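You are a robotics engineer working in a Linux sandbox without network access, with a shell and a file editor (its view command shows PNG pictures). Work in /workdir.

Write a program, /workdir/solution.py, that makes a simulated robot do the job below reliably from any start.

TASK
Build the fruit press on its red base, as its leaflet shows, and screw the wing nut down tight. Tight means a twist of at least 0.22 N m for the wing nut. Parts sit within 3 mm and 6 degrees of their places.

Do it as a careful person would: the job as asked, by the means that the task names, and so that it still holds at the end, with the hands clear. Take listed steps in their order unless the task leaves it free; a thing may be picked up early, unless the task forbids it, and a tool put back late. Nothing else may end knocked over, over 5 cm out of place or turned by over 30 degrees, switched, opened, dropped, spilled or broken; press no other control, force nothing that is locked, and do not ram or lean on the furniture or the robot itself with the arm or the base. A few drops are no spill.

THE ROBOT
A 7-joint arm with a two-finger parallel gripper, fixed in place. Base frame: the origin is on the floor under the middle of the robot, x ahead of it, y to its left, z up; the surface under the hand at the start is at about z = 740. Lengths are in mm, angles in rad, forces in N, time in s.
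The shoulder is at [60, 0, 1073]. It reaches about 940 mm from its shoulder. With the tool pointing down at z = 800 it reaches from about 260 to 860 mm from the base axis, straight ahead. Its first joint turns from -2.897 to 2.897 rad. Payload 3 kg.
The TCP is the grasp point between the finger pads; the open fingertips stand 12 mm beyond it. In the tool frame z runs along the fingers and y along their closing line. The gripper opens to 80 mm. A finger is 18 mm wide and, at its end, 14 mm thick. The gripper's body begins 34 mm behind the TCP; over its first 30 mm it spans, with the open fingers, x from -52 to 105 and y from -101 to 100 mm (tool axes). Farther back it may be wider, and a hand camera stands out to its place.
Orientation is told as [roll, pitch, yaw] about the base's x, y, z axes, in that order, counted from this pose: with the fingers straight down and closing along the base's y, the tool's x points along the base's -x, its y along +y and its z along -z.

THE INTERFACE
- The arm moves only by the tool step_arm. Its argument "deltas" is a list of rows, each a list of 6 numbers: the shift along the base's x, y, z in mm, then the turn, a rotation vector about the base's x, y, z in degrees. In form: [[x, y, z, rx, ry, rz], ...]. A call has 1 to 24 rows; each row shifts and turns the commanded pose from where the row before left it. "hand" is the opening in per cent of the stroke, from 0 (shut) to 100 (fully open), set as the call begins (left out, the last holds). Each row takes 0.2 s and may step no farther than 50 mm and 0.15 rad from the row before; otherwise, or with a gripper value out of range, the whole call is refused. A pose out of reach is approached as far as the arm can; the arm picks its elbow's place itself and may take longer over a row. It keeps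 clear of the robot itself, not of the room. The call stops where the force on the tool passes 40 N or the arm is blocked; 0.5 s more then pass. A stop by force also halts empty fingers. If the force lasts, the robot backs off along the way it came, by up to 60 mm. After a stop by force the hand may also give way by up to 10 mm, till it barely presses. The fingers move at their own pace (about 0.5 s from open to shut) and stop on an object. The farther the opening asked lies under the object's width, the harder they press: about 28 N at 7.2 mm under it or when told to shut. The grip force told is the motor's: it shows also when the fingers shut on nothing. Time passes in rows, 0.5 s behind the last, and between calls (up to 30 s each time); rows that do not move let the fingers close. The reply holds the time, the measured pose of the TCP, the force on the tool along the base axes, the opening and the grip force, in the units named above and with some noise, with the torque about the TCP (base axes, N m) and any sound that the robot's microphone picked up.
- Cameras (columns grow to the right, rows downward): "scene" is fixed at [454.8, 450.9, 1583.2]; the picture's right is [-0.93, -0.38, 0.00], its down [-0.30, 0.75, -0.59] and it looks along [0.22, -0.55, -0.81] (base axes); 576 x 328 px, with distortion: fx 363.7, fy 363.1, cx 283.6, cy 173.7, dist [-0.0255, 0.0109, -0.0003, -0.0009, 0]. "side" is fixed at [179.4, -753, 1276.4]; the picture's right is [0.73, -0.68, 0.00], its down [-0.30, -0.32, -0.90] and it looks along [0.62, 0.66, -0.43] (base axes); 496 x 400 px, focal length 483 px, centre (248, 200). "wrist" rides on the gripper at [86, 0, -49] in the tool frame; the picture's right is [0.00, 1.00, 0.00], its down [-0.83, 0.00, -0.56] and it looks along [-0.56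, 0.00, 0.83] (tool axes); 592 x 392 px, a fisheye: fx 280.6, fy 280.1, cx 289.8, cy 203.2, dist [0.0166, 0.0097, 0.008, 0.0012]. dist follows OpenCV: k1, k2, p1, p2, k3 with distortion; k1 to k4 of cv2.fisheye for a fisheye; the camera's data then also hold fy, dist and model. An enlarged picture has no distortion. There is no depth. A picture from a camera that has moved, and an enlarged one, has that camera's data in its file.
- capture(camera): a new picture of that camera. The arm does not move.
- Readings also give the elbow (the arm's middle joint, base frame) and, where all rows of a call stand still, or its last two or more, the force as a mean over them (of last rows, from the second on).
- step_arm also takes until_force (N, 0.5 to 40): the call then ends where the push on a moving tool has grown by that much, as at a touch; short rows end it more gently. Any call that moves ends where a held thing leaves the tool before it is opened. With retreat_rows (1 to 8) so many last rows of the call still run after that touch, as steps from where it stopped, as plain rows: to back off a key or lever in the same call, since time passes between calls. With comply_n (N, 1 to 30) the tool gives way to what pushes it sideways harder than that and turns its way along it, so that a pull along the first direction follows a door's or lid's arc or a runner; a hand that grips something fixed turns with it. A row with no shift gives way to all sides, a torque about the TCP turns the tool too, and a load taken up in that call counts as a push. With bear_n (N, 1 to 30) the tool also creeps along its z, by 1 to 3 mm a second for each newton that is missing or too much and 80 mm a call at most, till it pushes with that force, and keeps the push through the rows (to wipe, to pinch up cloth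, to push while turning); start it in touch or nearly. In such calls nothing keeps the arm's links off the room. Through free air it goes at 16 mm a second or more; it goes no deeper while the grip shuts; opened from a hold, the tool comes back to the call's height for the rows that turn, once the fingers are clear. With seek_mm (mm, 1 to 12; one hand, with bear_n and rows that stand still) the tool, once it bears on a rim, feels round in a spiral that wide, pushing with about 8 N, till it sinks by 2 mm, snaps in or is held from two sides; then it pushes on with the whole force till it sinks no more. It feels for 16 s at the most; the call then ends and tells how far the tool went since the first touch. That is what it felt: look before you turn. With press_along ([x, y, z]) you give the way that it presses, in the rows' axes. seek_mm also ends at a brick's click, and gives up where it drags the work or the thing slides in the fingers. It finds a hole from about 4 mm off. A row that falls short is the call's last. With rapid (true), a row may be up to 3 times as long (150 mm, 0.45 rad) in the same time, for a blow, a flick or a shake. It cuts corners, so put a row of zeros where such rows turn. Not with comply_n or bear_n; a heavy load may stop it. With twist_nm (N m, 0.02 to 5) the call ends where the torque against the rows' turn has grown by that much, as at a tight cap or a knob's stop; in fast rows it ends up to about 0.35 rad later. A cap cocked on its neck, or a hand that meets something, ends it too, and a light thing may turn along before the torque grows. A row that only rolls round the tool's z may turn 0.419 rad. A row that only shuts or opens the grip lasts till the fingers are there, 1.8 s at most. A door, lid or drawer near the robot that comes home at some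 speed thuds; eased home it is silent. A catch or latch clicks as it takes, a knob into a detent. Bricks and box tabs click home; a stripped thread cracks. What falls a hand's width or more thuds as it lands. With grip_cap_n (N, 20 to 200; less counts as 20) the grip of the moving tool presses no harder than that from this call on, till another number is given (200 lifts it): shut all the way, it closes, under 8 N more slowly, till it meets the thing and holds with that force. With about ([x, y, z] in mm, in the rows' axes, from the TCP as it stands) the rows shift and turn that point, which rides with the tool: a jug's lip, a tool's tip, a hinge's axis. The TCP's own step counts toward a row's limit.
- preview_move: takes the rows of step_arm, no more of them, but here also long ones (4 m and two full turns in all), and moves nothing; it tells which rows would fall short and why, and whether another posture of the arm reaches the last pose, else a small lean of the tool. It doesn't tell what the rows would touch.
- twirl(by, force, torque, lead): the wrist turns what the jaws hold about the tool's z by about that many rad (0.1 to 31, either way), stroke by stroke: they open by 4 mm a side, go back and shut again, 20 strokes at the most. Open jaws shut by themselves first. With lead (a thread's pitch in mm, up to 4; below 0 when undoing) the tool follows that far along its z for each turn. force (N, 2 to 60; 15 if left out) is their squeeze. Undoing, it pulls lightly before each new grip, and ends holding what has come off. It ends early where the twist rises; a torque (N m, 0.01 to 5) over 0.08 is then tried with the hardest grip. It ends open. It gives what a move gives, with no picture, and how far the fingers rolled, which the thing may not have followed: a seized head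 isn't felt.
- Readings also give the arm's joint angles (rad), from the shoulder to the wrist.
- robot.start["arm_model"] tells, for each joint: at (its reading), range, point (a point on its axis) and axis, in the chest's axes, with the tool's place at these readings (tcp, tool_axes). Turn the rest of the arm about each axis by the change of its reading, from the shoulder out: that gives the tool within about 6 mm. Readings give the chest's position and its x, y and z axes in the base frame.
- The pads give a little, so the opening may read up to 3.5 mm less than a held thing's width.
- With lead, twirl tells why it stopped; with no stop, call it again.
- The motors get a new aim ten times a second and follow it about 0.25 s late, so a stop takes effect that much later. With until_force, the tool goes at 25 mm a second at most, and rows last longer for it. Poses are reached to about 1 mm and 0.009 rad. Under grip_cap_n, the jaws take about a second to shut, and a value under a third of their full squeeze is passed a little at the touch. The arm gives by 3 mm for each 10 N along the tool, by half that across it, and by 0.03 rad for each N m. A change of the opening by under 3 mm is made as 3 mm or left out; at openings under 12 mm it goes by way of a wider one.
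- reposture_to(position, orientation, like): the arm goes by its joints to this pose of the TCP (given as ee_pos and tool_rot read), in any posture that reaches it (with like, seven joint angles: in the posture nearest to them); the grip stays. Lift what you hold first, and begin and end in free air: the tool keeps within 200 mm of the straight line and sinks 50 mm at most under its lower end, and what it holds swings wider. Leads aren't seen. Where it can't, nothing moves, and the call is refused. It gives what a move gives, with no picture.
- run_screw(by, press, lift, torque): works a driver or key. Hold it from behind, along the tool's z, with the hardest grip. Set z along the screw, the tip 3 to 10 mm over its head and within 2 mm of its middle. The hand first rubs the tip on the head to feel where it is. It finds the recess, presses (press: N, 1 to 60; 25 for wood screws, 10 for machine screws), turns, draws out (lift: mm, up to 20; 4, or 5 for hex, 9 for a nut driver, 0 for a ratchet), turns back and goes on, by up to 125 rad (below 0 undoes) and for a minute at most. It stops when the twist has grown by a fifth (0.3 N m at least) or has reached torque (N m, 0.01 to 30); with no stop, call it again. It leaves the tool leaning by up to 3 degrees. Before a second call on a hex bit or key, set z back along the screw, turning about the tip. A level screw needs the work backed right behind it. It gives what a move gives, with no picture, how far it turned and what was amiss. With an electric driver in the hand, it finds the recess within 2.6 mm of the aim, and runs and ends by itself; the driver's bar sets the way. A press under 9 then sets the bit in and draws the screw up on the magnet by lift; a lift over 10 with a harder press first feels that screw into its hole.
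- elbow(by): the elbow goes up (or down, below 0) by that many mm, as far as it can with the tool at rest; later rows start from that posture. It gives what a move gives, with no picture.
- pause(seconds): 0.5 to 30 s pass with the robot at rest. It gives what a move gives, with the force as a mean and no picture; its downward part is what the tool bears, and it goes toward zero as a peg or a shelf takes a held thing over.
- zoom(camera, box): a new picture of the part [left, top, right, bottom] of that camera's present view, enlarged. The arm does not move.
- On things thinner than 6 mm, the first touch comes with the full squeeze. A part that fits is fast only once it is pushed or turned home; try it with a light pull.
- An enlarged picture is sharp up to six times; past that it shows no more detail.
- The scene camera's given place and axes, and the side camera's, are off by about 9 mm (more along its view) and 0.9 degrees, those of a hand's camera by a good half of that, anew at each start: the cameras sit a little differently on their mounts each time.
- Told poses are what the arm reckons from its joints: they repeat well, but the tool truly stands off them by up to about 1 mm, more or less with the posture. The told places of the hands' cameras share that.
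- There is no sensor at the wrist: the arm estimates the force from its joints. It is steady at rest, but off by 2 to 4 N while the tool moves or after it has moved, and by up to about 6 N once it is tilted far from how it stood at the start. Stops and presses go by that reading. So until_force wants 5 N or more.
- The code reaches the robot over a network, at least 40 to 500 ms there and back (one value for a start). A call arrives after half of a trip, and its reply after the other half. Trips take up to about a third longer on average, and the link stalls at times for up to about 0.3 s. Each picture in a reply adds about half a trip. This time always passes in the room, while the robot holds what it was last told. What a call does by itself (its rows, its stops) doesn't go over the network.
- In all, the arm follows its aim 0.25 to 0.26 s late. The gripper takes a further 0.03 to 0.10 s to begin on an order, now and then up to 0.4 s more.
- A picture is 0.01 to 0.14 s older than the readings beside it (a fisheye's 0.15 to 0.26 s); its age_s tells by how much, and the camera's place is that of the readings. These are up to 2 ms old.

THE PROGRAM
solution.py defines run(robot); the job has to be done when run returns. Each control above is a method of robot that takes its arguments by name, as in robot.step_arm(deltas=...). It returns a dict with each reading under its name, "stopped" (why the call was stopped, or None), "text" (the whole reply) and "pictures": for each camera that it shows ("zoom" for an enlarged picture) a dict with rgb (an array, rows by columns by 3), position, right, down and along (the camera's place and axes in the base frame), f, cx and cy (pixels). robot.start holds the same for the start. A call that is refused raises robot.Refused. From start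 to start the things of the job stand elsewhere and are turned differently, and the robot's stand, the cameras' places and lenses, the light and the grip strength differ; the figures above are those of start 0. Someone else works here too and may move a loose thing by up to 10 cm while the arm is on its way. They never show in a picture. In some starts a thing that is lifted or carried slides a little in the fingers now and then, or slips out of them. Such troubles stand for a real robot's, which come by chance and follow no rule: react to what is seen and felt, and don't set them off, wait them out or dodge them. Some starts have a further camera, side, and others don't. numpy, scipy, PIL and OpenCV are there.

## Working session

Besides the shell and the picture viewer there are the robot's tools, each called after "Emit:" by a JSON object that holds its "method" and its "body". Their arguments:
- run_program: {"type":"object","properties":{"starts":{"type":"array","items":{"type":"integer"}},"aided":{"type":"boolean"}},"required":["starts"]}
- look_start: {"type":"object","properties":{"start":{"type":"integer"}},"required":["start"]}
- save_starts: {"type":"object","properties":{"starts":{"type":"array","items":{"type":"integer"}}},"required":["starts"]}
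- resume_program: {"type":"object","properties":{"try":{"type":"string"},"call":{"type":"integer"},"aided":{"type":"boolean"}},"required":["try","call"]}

Start 0 reads:
clock: 0.0
ee_pos: [404.0, -268.7, 1135.8]
tool_rot: [0.0, 0.0, 0.0]
contact_force: [0.0, 0.0, 0.0]
wrist_torque: [0.0, 0.0, 0.0]
opening: 80.0
finger_force: 0.1
joint angles: [-0.143, -0.428, -0.456, 2.297, -0.194, 1.239, -0.499]
elbow: [-8.2, -27.0, 1391.1]
chest position: [-0.0, 0.1, 1073.1]
chest axes: [[1.0, 0.0004, 0.0], [-0.0004, 1.0, 0.0], [0.0, 0.0, 1.0]]
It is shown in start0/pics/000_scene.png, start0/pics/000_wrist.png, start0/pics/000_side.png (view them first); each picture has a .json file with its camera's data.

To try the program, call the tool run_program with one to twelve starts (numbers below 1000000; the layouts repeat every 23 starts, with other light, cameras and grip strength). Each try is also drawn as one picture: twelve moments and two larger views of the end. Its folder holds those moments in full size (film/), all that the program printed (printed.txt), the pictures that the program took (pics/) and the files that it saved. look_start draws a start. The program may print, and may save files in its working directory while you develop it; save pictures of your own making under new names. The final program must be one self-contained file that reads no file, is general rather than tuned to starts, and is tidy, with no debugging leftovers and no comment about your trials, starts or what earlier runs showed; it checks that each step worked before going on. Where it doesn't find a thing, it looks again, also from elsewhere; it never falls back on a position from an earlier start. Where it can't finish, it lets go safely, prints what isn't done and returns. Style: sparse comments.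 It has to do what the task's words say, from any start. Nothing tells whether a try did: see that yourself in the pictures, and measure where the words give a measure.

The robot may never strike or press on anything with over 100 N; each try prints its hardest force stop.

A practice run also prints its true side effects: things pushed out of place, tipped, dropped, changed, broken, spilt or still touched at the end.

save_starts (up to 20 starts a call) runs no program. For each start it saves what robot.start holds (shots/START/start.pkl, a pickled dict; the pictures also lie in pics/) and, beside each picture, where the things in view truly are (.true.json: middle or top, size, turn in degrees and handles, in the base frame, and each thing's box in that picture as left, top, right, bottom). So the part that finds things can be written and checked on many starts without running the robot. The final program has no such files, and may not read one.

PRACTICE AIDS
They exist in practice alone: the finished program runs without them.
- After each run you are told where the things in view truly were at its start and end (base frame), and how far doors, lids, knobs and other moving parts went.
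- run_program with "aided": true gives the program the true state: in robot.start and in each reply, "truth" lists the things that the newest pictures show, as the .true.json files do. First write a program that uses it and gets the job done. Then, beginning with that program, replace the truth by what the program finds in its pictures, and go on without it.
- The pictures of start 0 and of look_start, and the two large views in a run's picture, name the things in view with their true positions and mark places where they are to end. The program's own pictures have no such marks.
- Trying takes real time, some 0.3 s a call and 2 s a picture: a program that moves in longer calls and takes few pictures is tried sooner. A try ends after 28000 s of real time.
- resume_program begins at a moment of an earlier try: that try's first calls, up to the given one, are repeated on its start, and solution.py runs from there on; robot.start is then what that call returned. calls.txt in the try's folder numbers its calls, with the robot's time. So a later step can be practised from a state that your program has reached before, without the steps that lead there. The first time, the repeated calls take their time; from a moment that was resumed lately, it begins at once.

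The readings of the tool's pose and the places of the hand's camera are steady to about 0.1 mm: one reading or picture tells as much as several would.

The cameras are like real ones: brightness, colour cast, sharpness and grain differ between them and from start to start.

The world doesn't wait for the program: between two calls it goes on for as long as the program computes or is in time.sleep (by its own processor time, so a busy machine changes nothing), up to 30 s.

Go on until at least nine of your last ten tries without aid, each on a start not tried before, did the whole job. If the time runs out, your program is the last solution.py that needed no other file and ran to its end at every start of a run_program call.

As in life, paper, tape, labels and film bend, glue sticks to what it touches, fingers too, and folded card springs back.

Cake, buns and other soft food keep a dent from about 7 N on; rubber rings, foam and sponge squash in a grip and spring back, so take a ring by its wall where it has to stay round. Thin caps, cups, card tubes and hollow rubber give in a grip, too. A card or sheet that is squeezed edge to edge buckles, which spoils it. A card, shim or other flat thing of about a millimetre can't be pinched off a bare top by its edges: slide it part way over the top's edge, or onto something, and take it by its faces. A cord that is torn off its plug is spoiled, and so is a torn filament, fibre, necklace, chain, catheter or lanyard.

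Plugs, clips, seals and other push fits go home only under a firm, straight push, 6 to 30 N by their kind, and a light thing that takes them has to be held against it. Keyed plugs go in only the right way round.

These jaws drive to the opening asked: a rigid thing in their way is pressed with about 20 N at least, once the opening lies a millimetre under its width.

```bash
cd /workdir; ls -laR . | head -50; cat start0/pics/*.json; nproc; free -g; python3 -c "import cv2, numpy, scipy; print(cv2.__version__, numpy.__version__, scipy.__version__)"; python3 --version
```

```text
.:
total 16
drwxr-xr-x  4 agent agent 4096 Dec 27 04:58 .
drwxr-xr-x 22 root  root  4096 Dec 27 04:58 ..
drwxr-xr-x  2 agent agent 4096 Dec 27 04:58 pics
drwxr-xr-x  3 agent agent 4096 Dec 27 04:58 start0

./pics:
total 8
drwxr-xr-x 2 agent agent 4096 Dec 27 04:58 .
drwxr-xr-x 4 agent agent 4096 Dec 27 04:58 ..

./start0:
total 12
drwxr-xr-x 3 agent agent 4096 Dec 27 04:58 .
drwxr-xr-x 4 agent agent 4096 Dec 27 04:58 ..
drwxr-xr-x 2 agent agent 4096 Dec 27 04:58 pics

./start0/pics:
total 964
drwxr-xr-x 2 agent agent   4096 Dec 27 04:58 .
drwxr-xr-x 3 agent agent   4096 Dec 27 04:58 ..
-rw-r--r-- 1 agent agent    275 Jan  1  1970 000_scene.json
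-rw-r--r-- 1 agent agent 281200 Jan  1  1970 000_scene.png
-rw-r--r-- 1 agent agent    196 Jan  1  1970 000_side.json
-rw-r--r-- 1 agent agent 350917 Jan  1  1970 000_side.png
-rw-r--r-- 1 agent agent    269 Jan  1  1970 000_wrist.json
-rw-r--r-- 1 agent agent 329142 Jan  1  1970 000_wrist.png
{"position": [454.8, 450.9, 1583.2], "right": [-0.9266, -0.376, 0.0], "down": [-0.3034, 0.7477, -0.5906], "along": [0.2221, -0.5473, -0.807], "f": 363.7, "cx": 283.6, "cy": 173.7, "fy": 363.1, "dist": [-0.0255, 0.0109, -0.0003, -0.0009, 0], "model": "radial", "age_s": 0.037}{"position": [179.4, -753.0, 1276.4], "right": [0.7289, -0.6847, 0.0], "down": [-0.2959, -0.315, -0.9018], "along": [0.6174, 0.6573, -0.4322], "f": 482.7, "cx": 248.0, "cy": 200.0, "age_s": 0.024}{"position": [317.7, -269.3, 1184.8], "right": [-0.0018, 1.0, -0.0005], "down": [0.8271, 0.0017, 0.5621], "along": [0.5621, 0.0006, -0.8271], "f": 280.6, "cx": 289.8, "cy": 203.2, "fy": 280.1, "dist": [0.0166, 0.0097, 0.008, 0.0012], "model": "fisheye", "age_s": 0.179}2
               total        used        free      shared  buff/cache   available
Mem:               3           0           3           0           0           3
Swap:              0           0           0
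4.12.0 2.3.5 1.16.1
Python 3.13.15
```

View /workdir/start0/pics/000_scene.png

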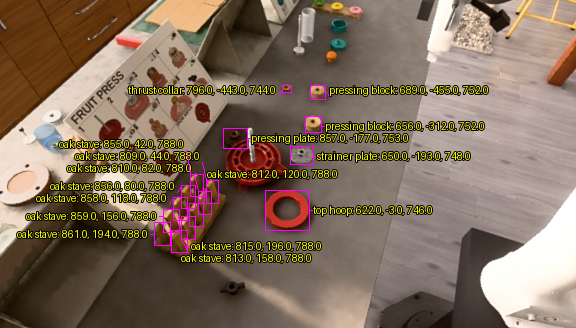

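View /workdir/start0/pics/000_wrist.png

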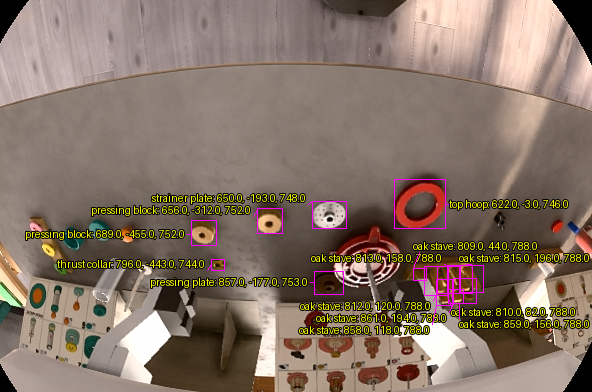

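View /workdir/start0/pics/000_side.png

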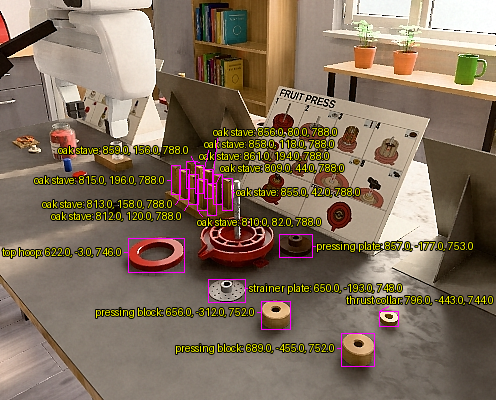

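Emit:
{"method": "save_starts", "body": {"starts": [0,1,2,3,4,5,6,7,8,9,10,11]}}

```text
shots/0: start.pkl, pics/000_scene.true.json, pics/000_wrist.true.json, pics/000_side.true.json
shots/1: start.pkl, pics/000_scene.true.json, pics/000_wrist.true.json, pics/000_side.true.json
shots/2: start.pkl, pics/000_scene.true.json, pics/000_wrist.true.json, pics/000_side.true.json
shots/3: start.pkl, pics/000_scene.true.json, pics/000_wrist.true.json, pics/000_side.true.json
shots/4: start.pkl, pics/000_scene.true.json, pics/000_wrist.true.json, pics/000_side.true.json
shots/5: start.pkl, pics/000_scene.true.json, pics/000_wrist.true.json, pics/000_side.true.json
shots/6: start.pkl, pics/000_scene.true.json, pics/000_wrist.true.json, pics/000_side.true.json
shots/7: start.pkl, pics/000_scene.true.json, pics/000_wrist.true.json, pics/000_side.true.json
shots/8: start.pkl, pics/000_scene.true.json, pics/000_wrist.true.json, pics/000_side.true.json
shots/9: start.pkl, pics/000_scene.true.json, pics/000_wrist.true.json, pics/000_side.true.json
shots/10: start.pkl, pics/000_scene.true.json, pics/000_wrist.true.json, pics/000_side.true.json
shots/11: start.pkl, pics/000_scene.true.json, pics/000_wrist.true.json, pics/000_side.true.json
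```

```bash
cd /workdir; cat > solution.py <<'EOF'
import numpy as np, pickle
def run(robot):
    s = robot.start
    print({k:v for k,v in s.items() if k not in ('pictures',)})
    print([a for a in dir(robot) if not a.startswith('_')])
    r = robot.zoom(camera='side', box=[260,80,440,260])
    print(r['text'])
    print({k:{a:(b if a!='rgb' else b.shape) for a,b in v.items()} for k,v in r['pictures'].items()})
    r = robot.zoom(camera='side', box=[265,85,355,175])
    r = robot.zoom(camera='side', box=[335,100,425,190])
    r = robot.zoom(camera='side', box=[260,150,350,240])
    r = robot.zoom(camera='side', box=[320,165,410,255])
    r = robot.zoom(camera='side', box=[190,190,290,290])
    r = robot.zoom(camera='wrist', box=[270,300,450,392])
    r = robot.zoom(camera='wrist', box=[320,215,420,305])
    r = robot.zoom(camera='scene', box=[60,30,230,170])
    r = robot.step_arm(deltas=[[10,0,0,0,0,0]])
    print(r['text'])
    print({k:v for k,v in r.items() if k not in ('pictures',)})
    print({k:{a:(b if a!='rgb' else b.shape) for a,b in v.items()} for k,v in r['pictures'].items()})
EOF
```

```text
(no output)
```

Emit:
{"method": "run_program", "body": {"starts": [0], "aided": true}}

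```text
start 0: the program ran to its end; ended at 5 s after 10 calls; force stops 0; side effects: none; picture: runs/002_start0/film.png
truly, at the start (base frame, mm): oak stave middle [815.0, 196.0, 788.0], turned 178.0 degrees; oak stave middle [813.0, 158.0, 788.0], turned 178.0 degrees; oak stave middle [812.0, 120.0, 788.0], turned 178.0 degrees; oak stave middle [810.0, 82.0, 788.0], turned 178.0 degrees; oak stave middle [809.0, 44.0, 788.0], turned 178.0 degrees; oak stave middle [861.0, 194.0, 788.0], turned 178.0 degrees; oak stave middle [859.0, 156.0, 788.0], turned 178.0 degrees; oak stave middle [858.0, 118.0, 788.0], turned 178.0 degrees; oak stave middle [856.0, 80.0, 788.0], turned 178.0 degrees; oak stave middle [855.0, 42.0, 788.0], turned 178.0 degrees; strainer plate middle [650.0, -193.0, 748.0], turned 86.0 degrees; pressing plate middle [857.0, -177.0, 753.0], turned 155.0 degrees; pressing block middle [656.0, -312.0, 752.0], turned 166.0 degrees; pressing block middle [689.0, -455.0, 752.0], turned -137.0 degrees; thrust collar middle [796.0, -443.0, 744.0], turned -31.0 degrees; top hoop middle [622.0, -3.0, 746.0], turned 141.0 degrees
truly, at the end (base frame, mm): oak stave middle [815.0, 196.0, 788.0], turned 178.0 degrees; oak stave middle [813.0, 158.0, 788.0], turned 178.0 degrees; oak stave middle [812.0, 120.0, 788.0], turned 178.0 degrees; oak stave middle [810.0, 82.0, 788.0], turned 178.0 degrees; oak stave middle [809.0, 44.0, 788.0], turned 178.0 degrees; oak stave middle [861.0, 194.0, 788.0], turned 178.0 degrees; oak stave middle [859.0, 156.0, 788.0], turned 178.0 degrees; oak stave middle [858.0, 118.0, 788.0], turned 178.0 degrees; oak stave middle [856.0, 80.0, 788.0], turned 178.0 degrees; oak stave middle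 [855.0, 42.0, 788.0], turned 178.0 degrees; strainer plate middle [650.0, -193.0, 748.0], turned 86.0 degrees; pressing plate middle [857.0, -177.0, 753.0], turned 155.0 degrees; pressing block middle [656.0, -312.0, 752.0], turned 166.0 degrees; pressing block middle [689.0, -455.0, 752.0], turned -137.0 degrees; thrust collar middle [796.0, -443.0, 744.0], turned -31.0 degrees; top hoop middle [622.0, -3.0, 746.0], turned 141.0 degrees
 -0.454, 2.274, -0.182, 1.236, -0.496], 'elbow': [0.9, -29.2, 1393.0], "joints allow a turn about the tool's z of": [2.793, -3.84], 'chest position': [-0.0, 0.1, 1073.1], 'chest axes': [[1.0, 0.0, 0.0], [0.0, 1.0, 0.0], [0.0, 0.0, 1.0]], 'truth': [{'name': 'oak stave', 'centre': [815.0, 196.0, 788.0], 'size': [10.0, 22.0, 85.0], 'yaw': 178.0, 'tilt': 0, 'foot_top_z': [746.0, 831.0]}, {'name': 'oak stave', 'centre': [813.0, 158.0, 788.0], 'size': [10.0, 22.0, 85.0], 'yaw': 178.0, 'tilt': 0, 'foot_top_z': [746.0, 831.0]}, {'name': 'oak stave', 'centre': [812.0, 120.0, 788.0], 'size': [10.0, 22.0, 85.0], 'yaw': 178.0, 'tilt': 0, 'foot_top_z': [746.0, 831.0]}, {'name': 'oak stave', 'centre': [810.0, 82.0, 788.0], 'size': [10.0, 22.0, 85.0], 'yaw': 178.0, 'tilt': 0, 'foot_top_z': [746.0, 831.0]}, {'name': 'oak stave', 'centre': [809.0, 44.0, 788.0], 'size': [10.0, 22.0, 85.0], 'yaw': 178.0, 'tilt': 0, 'foot_top_z': [746.0, 831.0]}, {'name': 'oak stave', 'centre': [861.0, 194.0, 788.0], 'size': [10.0, 22.0, 85.0], 'yaw': 178.0, 'tilt': 0, 'foot_top_z': [746.0, 831.0]}, {'name': 'oak stave', 'centre': [859.0, 156.0, 788.0], 'size': [10.0, 22.0, 85.0], 'yaw': 178.0, 'tilt': 0, 'foot_top_z': [746.0, 831.0]}, {'name': 'oak stave', 'centre': [858.0, 118.0, 788.0], 'size': [10.0, 22.0, 85.0], 'yaw': 178.0, 'tilt': 0, 'foot_top_z': [746.0, 831.0]},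 {'name': 'oak stave', 'centre': [856.0, 80.0, 788.0], 'size': [10.0, 22.0, 85.0], 'yaw': 178.0, 'tilt': 0, 'foot_top_z': [746.0, 831.0]}, {'name': 'oak stave', 'centre': [855.0, 42.0, 788.0], 'size': [10.0, 22.0, 85.0], 'yaw': 178.0, 'tilt': 0, 'foot_top_z': [746.0, 831.0]}, {'name': 'strainer plate', 'centre': [650.0, -193.0, 748.0], 'size': [68.0, 68.0, 16.0], 'yaw': 86.0, 'tilt': 0, 'foot_top_z': [740.0, 756.0]}, {'name': 'pressing plate', 'centre': [857.0, -177.0, 753.0], 'size': [71.0, 71.0, 26.0], 'yaw': 155.0, 'tilt': 0, 'foot_top_z': [740.0, 766.0]}, {'name': 'pressing block', 'centre': [656.0, -312.0, 752.0], 'size': [48.0, 48.0, 24.0], 'yaw': 166.0, 'tilt': 0, 'foot_top_z': [740.0, 764.0]}, {'name': 'pressing block', 'centre': [689.0, -455.0, 752.0], 'size': [48.0, 48.0, 24.0], 'yaw': -137.0, 'tilt': 0, 'foot_top_z': [740.0, 764.0]}, {'name': 'thrust collar', 'centre': [796.0, -443.0, 744.0], 'size': [30.0, 30.0, 9.0], 'yaw': -31.0, 'tilt': 0, 'foot_top_z': [740.0, 749.0]}, {'name': 'top hoop', 'centre': [622.0, -3.0, 746.0], 'size': [113.0, 113.0, 13.0], 'yaw': 141.0, 'tilt': 0, 'foot_top_z': [740.0, 753.0]}]}
{}
```

```bash
cd /workdir; ls -R runs | head -80; cut -c1-1800 runs/002_start0/printed.txt; cat runs/002_start0/calls.txt; cat shots/0/pics/000_scene.true.json | head -c 1500
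```

```text
runs:
002_start0

runs/002_start0:
calls.txt
film
film.png
pics
printed.txt
solution.py

runs/002_start0/film:
00_0s.png
01_0s.png
02_0s.png
03_0s.png
04_0s.png
05_0s.png
06_5s.png
07_5s.png
08_5s.png
09_5s.png
10_5s.png
11_5s.png

runs/002_start0/pics:
000_scene.json
000_scene.png
000_side.json
000_side.png
000_wrist.json
000_wrist.png
001_zoom.json
001_zoom.png
002_zoom.json
002_zoom.png
003_zoom.json
003_zoom.png
004_zoom.json
004_zoom.png
005_zoom.json
005_zoom.png
006_zoom.json
006_zoom.png
007_zoom.json
007_zoom.png
008_zoom.json
008_zoom.png
009_zoom.json
009_zoom.png
{'stopped': None, 'text': 'clock: 0.0\nee_pos: [404.0, -268.7, 1135.8]\ntool_rot: [0.0, 0.0, 0.0]\ncontact_force: [0.0, 0.0, 0.0]\nwrist_torque: [0.0, 0.0, 0.0]\nopening: 80.0\nfinger_force: 0.1\njoint angles: [-0.143, -0.428, -0.456, 2.297, -0.194, 1.239, -0.499]\nelbow: [-8.2, -27.0, 1391.1]\nchest position: [-0.0, 0.1, 1073.1]\nchest axes: [[1.0, 0.0004, 0.0], [-0.0004, 1.0, 0.0], [0.0, 0.0, 1.0]]', 'clock': 0.0, 'ee_pos': [404.0, -268.7, 1135.8], 'tool_rot': [0.0, 0.0, 0.0], 'contact_force': [0.0, 0.0, 0.0], 'wrist_torque': [0.0, 0.0, 0.0], 'opening': 80.0, 'finger_force': 0.1, 'joint angles': [-0.143, -0.428, -0.456, 2.297, -0.194, 1.239, -0.499], 'elbow': [-8.2, -27.0, 1391.1], 'chest position': [-0.0, 0.1, 1073.1], 'chest axes': [[1.0, 0.0004, 0.0], [-0.0004, 1.0, 0.0], [0.0, 0.0, 1.0]], 'truth': [{'name': 'oak stave', 'centre': [815.0, 196.0, 788.0], 'size': [10.0, 22.0, 85.0], 'yaw': 178.0, 'tilt': 0, 'foot_top_z': [746.0, 831.0]}, {'name': 'oak stave', 'centre': [813.0, 158.0, 788.0], 'size': [10.0, 22.0, 85.0], 'yaw': 178.0, 'tilt': 0, 'foot_top_z': [746.0, 831.0]}, {'name': 'oak stave', 'centre': [812.0, 120.0, 788.0], 'size': [10.0, 22.0, 85.0], 'yaw': 178.0, 'tilt': 0, 'foot_top_z':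 [746.0, 831.0]}, {'name': 'oak stave', 'centre': [810.0, 82.0, 788.0], 'size': [10.0, 22.0, 85.0], 'yaw': 178.0, 'tilt': 0, 'foot_top_z': [746.0, 831.0]}, {'name': 'oak stave', 'centre': [809.0, 44.0, 788.0], 'size': [10.0, 22.0, 85.0], 'yaw': 178.0, 'tilt': 0, 'foot_top_z': [746.0, 831.0]}, {'name': 'oak stave', 'centre': [861.0, 194.0, 788.0], 'size': [10.0, 22.0, 85.0], 'yaw': 178.0, 'tilt': 0, 'foot_top_z': [746.0, 831.0]}, {'name': 'oak stave', 'centre': [859.0, 156.0, 788.0], 'size': [10.0, 22.0, 85.0], 'yaw': 178.0, 'tilt': 0, 'foot_top_z': [746.0, 831.0]}, {'name': 'oak
['Refused', 'start']
2.22 times; it has an f, cx and cy of its own
{'zoom': {'position': array([ 179.4, -753. , 1276.4]), 'right': array([ 0.7289, -0.6847,  0.    ]), 'down': array([-0.2959, -0.315 , -0.9018]), 'along': array([ 0.6174,  0.6573, -0.4322]), 'f': 1072.6, 'cx': 21.3, 'cy': 266.7, 'age_s': 0.038, 'rgb': (400, 496, 3)}}
clock: 4.9
ee_pos: [413.6, -268.9, 1136.2]
tool_rot: [0.0, 0.0, 0.0]
contact_force: [0.2, -0.4, 0.4]
wrist_torque: [0.08, 0.08, 0.09]
opening: 80.0
finger_force: 0.0
joint angles: [-0.134, -0.4, -0.454, 2.274, -0.182, 1.236, -0.496]
elbow: [0.9, -29.2, 1393.0]
joints allow a turn about the tool's z of: [2.793, -3.84]
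chest position: [-0.0, 0.1, 1073.1]
chest axes: [[1.0, 0.0, 0.0], [0.0, 1.0, 0.0], [0.0, 0.0, 1.0]]
{'stopped': None, 'text': "clock: 4.9\nee_pos: [413.6, -268.9, 1136.2]\ntool_rot: [0.0, 0.0, 0.0]\ncontact_force: [0.2, -0.4, 0.4]\nwrist_torque: [0.08, 0.08, 0.09]\nopening: 80.0\nfinger_force: 0.0\njoint angles: [-0.134, -0.4, -0.454, 2.274, -0.182, 1.236, -0.496]\nelbow: [0.9, -29.2, 1393.0]\njoints allow a turn about the tool's z of: [2.793, -3.84]\nchest position: [-0.0, 0.1, 1073.1]\nchest axes: [[1.0, 0.0, 0.0], [0.0, 1.0, 0.0], [0.0, 0.0, 1.0]]", 'clock': 4.9, 'ee_pos': [413.6, -268.9, 1136.2], 'tool_rot': [0.0, 0.0, 0.0], 'contact_force': [0.2, -0.4, 0.4], 'wrist_torque': [0.08, 0.08, 0.09], 'opening': 80.0, 'finger_force': 0.0, 'joint angles': [-0.134, -0.4, -0.454, 2.274, -0.182, 1.236, -0.496], 'elbow': [0.9, -29.2, 1393.0], "joints allow a turn about the tool's z of": [2.793, -3.84], 'chest position': [-0.0, 0.1, 1073.1], 'chest axes': [[1.0, 0.0, 0.0], [0.0, 1.0, 0.0], [0.0, 0.0, 1.0]], 'truth': [{'name': 'oak stave', 'centre': [815.0, 196.0, 788.0], 'size': [10.0, 22.0, 85.0], 'yaw': 178.0, 'tilt': 0, 'foot_top_z': [746.0, 831.0]}, {'name': 'oak stave', 'centre': [813.0, 158.0, 788.0], 'size': [10.0, 22.0, 85.0], 'yaw': 178.0, 'tilt': 0, 'foot_top_z': [746.0, 831.0]}, {'name': 'oak stave', 'centre': [812.0, 120.0, 788.0], 'size': [10.0, 22.0, 85.0], 'yaw': 178.0, 'tilt': 0, 'foot_top_z': [746.0, 831.0]}, {'name': 'oak stave', 'centre': [810.0, 82.0, 788.0], 'size': [10.0, 22.0, 85.0], 'yaw': 178.0, 'tilt': 0, 'foot_top_z': [746.0, 831.0]}, {'name': 'oak stave', 'centre': [809.0, 44.0, 788.0], 'size': [10.0, 22.0, 85.0], 'yaw': 178.0, 'tilt': 0, 'foot_top_z': [746.0, 831.0]}, {'name': 'oak stave', 'centre': [861.0, 194.0, 788.0], 'size': [10.0, 22.0, 85.0], 'yaw':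 178.0, 'tilt': 0, 'foot_top_z': [746.0, 831.0]}, {'name': 'oak stave', 'centre': [859.0, 156.
{}
1 0.2 s zoom
2 0.6 s zoom
3 1.1 s zoom
4 1.5 s zoom
5 2.0 s zoom
6 2.4 s zoom
7 2.9 s zoom
8 3.3 s zoom
9 3.8 s zoom
10 4.9 s step_arm
{"time_s": 0.0, "things": [{"name": "oak stave", "centre": [815.0, 196.0, 788.0], "size": [10.0, 22.0, 85.0], "yaw": 178.0, "tilt": 0, "foot_top_z": [746.0, 831.0], "box": [171, 230, 187, 252]}, {"name": "oak stave", "centre": [813.0, 158.0, 788.0], "size": [10.0, 22.0, 85.0], "yaw": 178.0, "tilt": 0, "foot_top_z": [746.0, 831.0], "box": [181, 216, 195, 239]}, {"name": "oak stave", "centre": [812.0, 120.0, 788.0], "size": [10.0, 22.0, 85.0], "yaw": 178.0, "tilt": 0, "foot_top_z": [746.0, 831.0], "box": [189, 203, 203, 226]}, {"name": "oak stave", "centre": [810.0, 82.0, 788.0], "size": [10.0, 22.0, 85.0], "yaw": 178.0, "tilt": 0, "foot_top_z": [746.0, 831.0], "box": [198, 191, 211, 214]}, {"name": "oak stave", "centre": [809.0, 44.0, 788.0], "size": [10.0, 22.0, 85.0], "yaw": 178.0, "tilt": 0, "foot_top_z": [746.0, 831.0], "box": [206, 180, 218, 203]}, {"name": "oak stave", "centre": [861.0, 194.0, 788.0], "size": [10.0, 22.0, 85.0], "yaw": 178.0, "tilt": 0, "foot_top_z": [746.0, 831.0], "box": [154, 222, 170, 245]}, {"name": "oak stave", "centre": [859.0, 156.0, 788.0], "size": [10.0, 22.0, 85.0], "yaw": 178.0, "tilt": 0, "foot_top_z": [746.0, 831.0], "box": [163, 209, 179, 232]}, {"name": "oak stave", "centre": [858.0, 118.0, 788.0], "size": [10.0, 22.0, 85.0], "yaw": 178.0, "tilt": 0, "foot_top_z": [746.0, 831.0], "box": [173, 197, 187, 220]}, {"name": "oak stave", "centre": [856.0, 80.0, 788.0], "size": [10.0, 22.0, 85.0], "yaw": 178.0, "tilt": 0, "foot_top_z": [746.0, 83
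```

View /workdir/runs/002_start0/film.png

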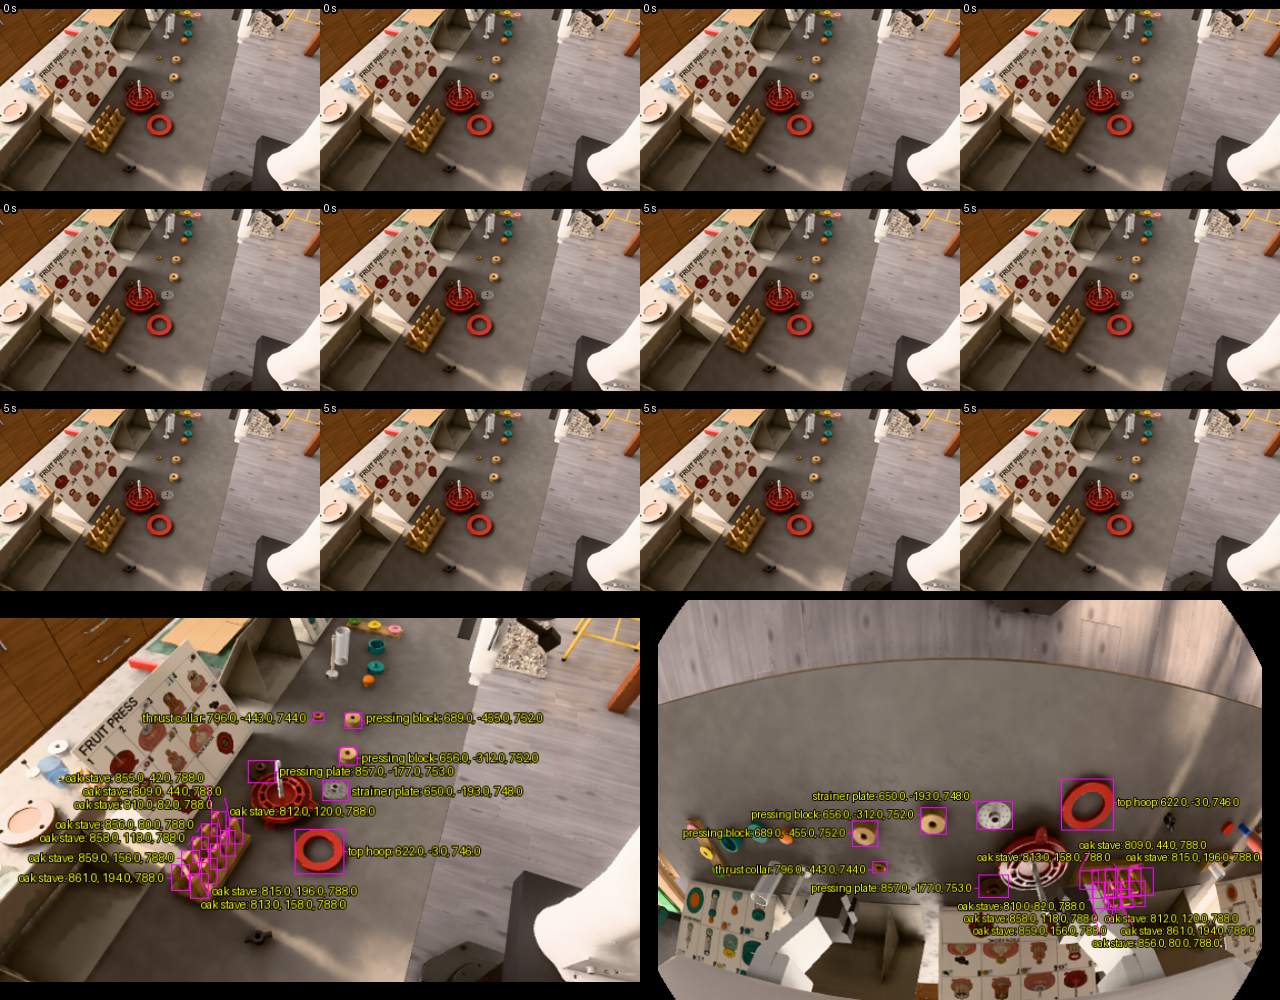

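```bash
cd /workdir; cat > mont.py <<'EOF'
import sys, cv2, numpy as np
def mont(files, out, cols=2, scale=1.0):
    ims=[cv2.imread(f) if isinstance(f,str) else f for f in files]
    ims=[cv2.resize(i,None,fx=scale,fy=scale,interpolation=cv2.INTER_CUBIC if scale>1 else cv2.INTER_AREA) for i in ims]
    h=max(i.shape[0] for i in ims); w=max(i.shape[1] for i in ims)
    rows=(len(ims)+cols-1)//cols
    M=np.zeros((rows*h,cols*w,3),np.uint8)
    for k,i in enumerate(ims):
        M[(k//cols)*h:(k//cols)*h+i.shape[0],(k%cols)*w:(k%cols)*w+i.shape[1]]=i
    cv2.imwrite(out,M)
if __name__=='__main__':
    mont(sys.argv[4:], sys.argv[1], int(sys.argv[2]), float(sys.argv[3]))
EOF
P=runs/002_start0/pics; python3 mont.py pics/m1.png 2 1.5 $P/002_zoom.png $P/003_zoom.png $P/004_zoom.png $P/005_zoom.png;  python3 mont.py pics/m2.png 2 1.3 $P/001_zoom.png $P/006_zoom.png $P/007_zoom.png $P/008_zoom.png
python3 -c "
import pickle
s=pickle.load(open('shots/0/start.pkl','rb'))
print(s.keys()); print(s['arm_model'])
"
```

```text
dict_keys(['stopped', 'text', 'clock', 'ee_pos', 'tool_rot', 'contact_force', 'wrist_torque', 'opening', 'finger_force', 'joint angles', 'elbow', 'chest position', 'chest axes', 'pictures', 'arm_model'])
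{'at': [-0.14294, -0.42726, -0.45483, 2.2965, -0.19391, 1.23936, -0.49829], 'range': [[-2.86234, 2.86234], [-1.72788, 1.72788], [-2.86234, 2.86234], [0.10472, 3.03687], [-2.86234, 2.86234], [-0.57596, 3.12414], [-3.64774, 2.07694]], 'point': [[60.0, 0.0, 0.0], [60.0, 0.0, 0.0], [-69.6, 18.7, 287.6], [-8.0, -26.8, 318.3], [326.5, -226.8, 269.8], [326.5, -226.8, 269.8], [403.8, -268.8, 162.8]], 'axis': [[0.0, 0.0, 1.0], [0.1425, 0.9898, 0.0], [-0.4102, 0.0591, 0.9101], [0.5238, 0.8322, 0.1821], [0.8307, -0.4517, -0.3255], [0.4776, 0.8786, -0.0001], [-0.0002, -0.0001, -1.0]], 'slides': [False, False, False, False, False, False, False], 'tcp': [403.8, -268.8, 62.8], 'tool_axes': [[-1.0, -0.0004, 0.0002], [-0.0004, 1.0, -0.0001], [-0.0002, -0.0001, -1.0]]}
```

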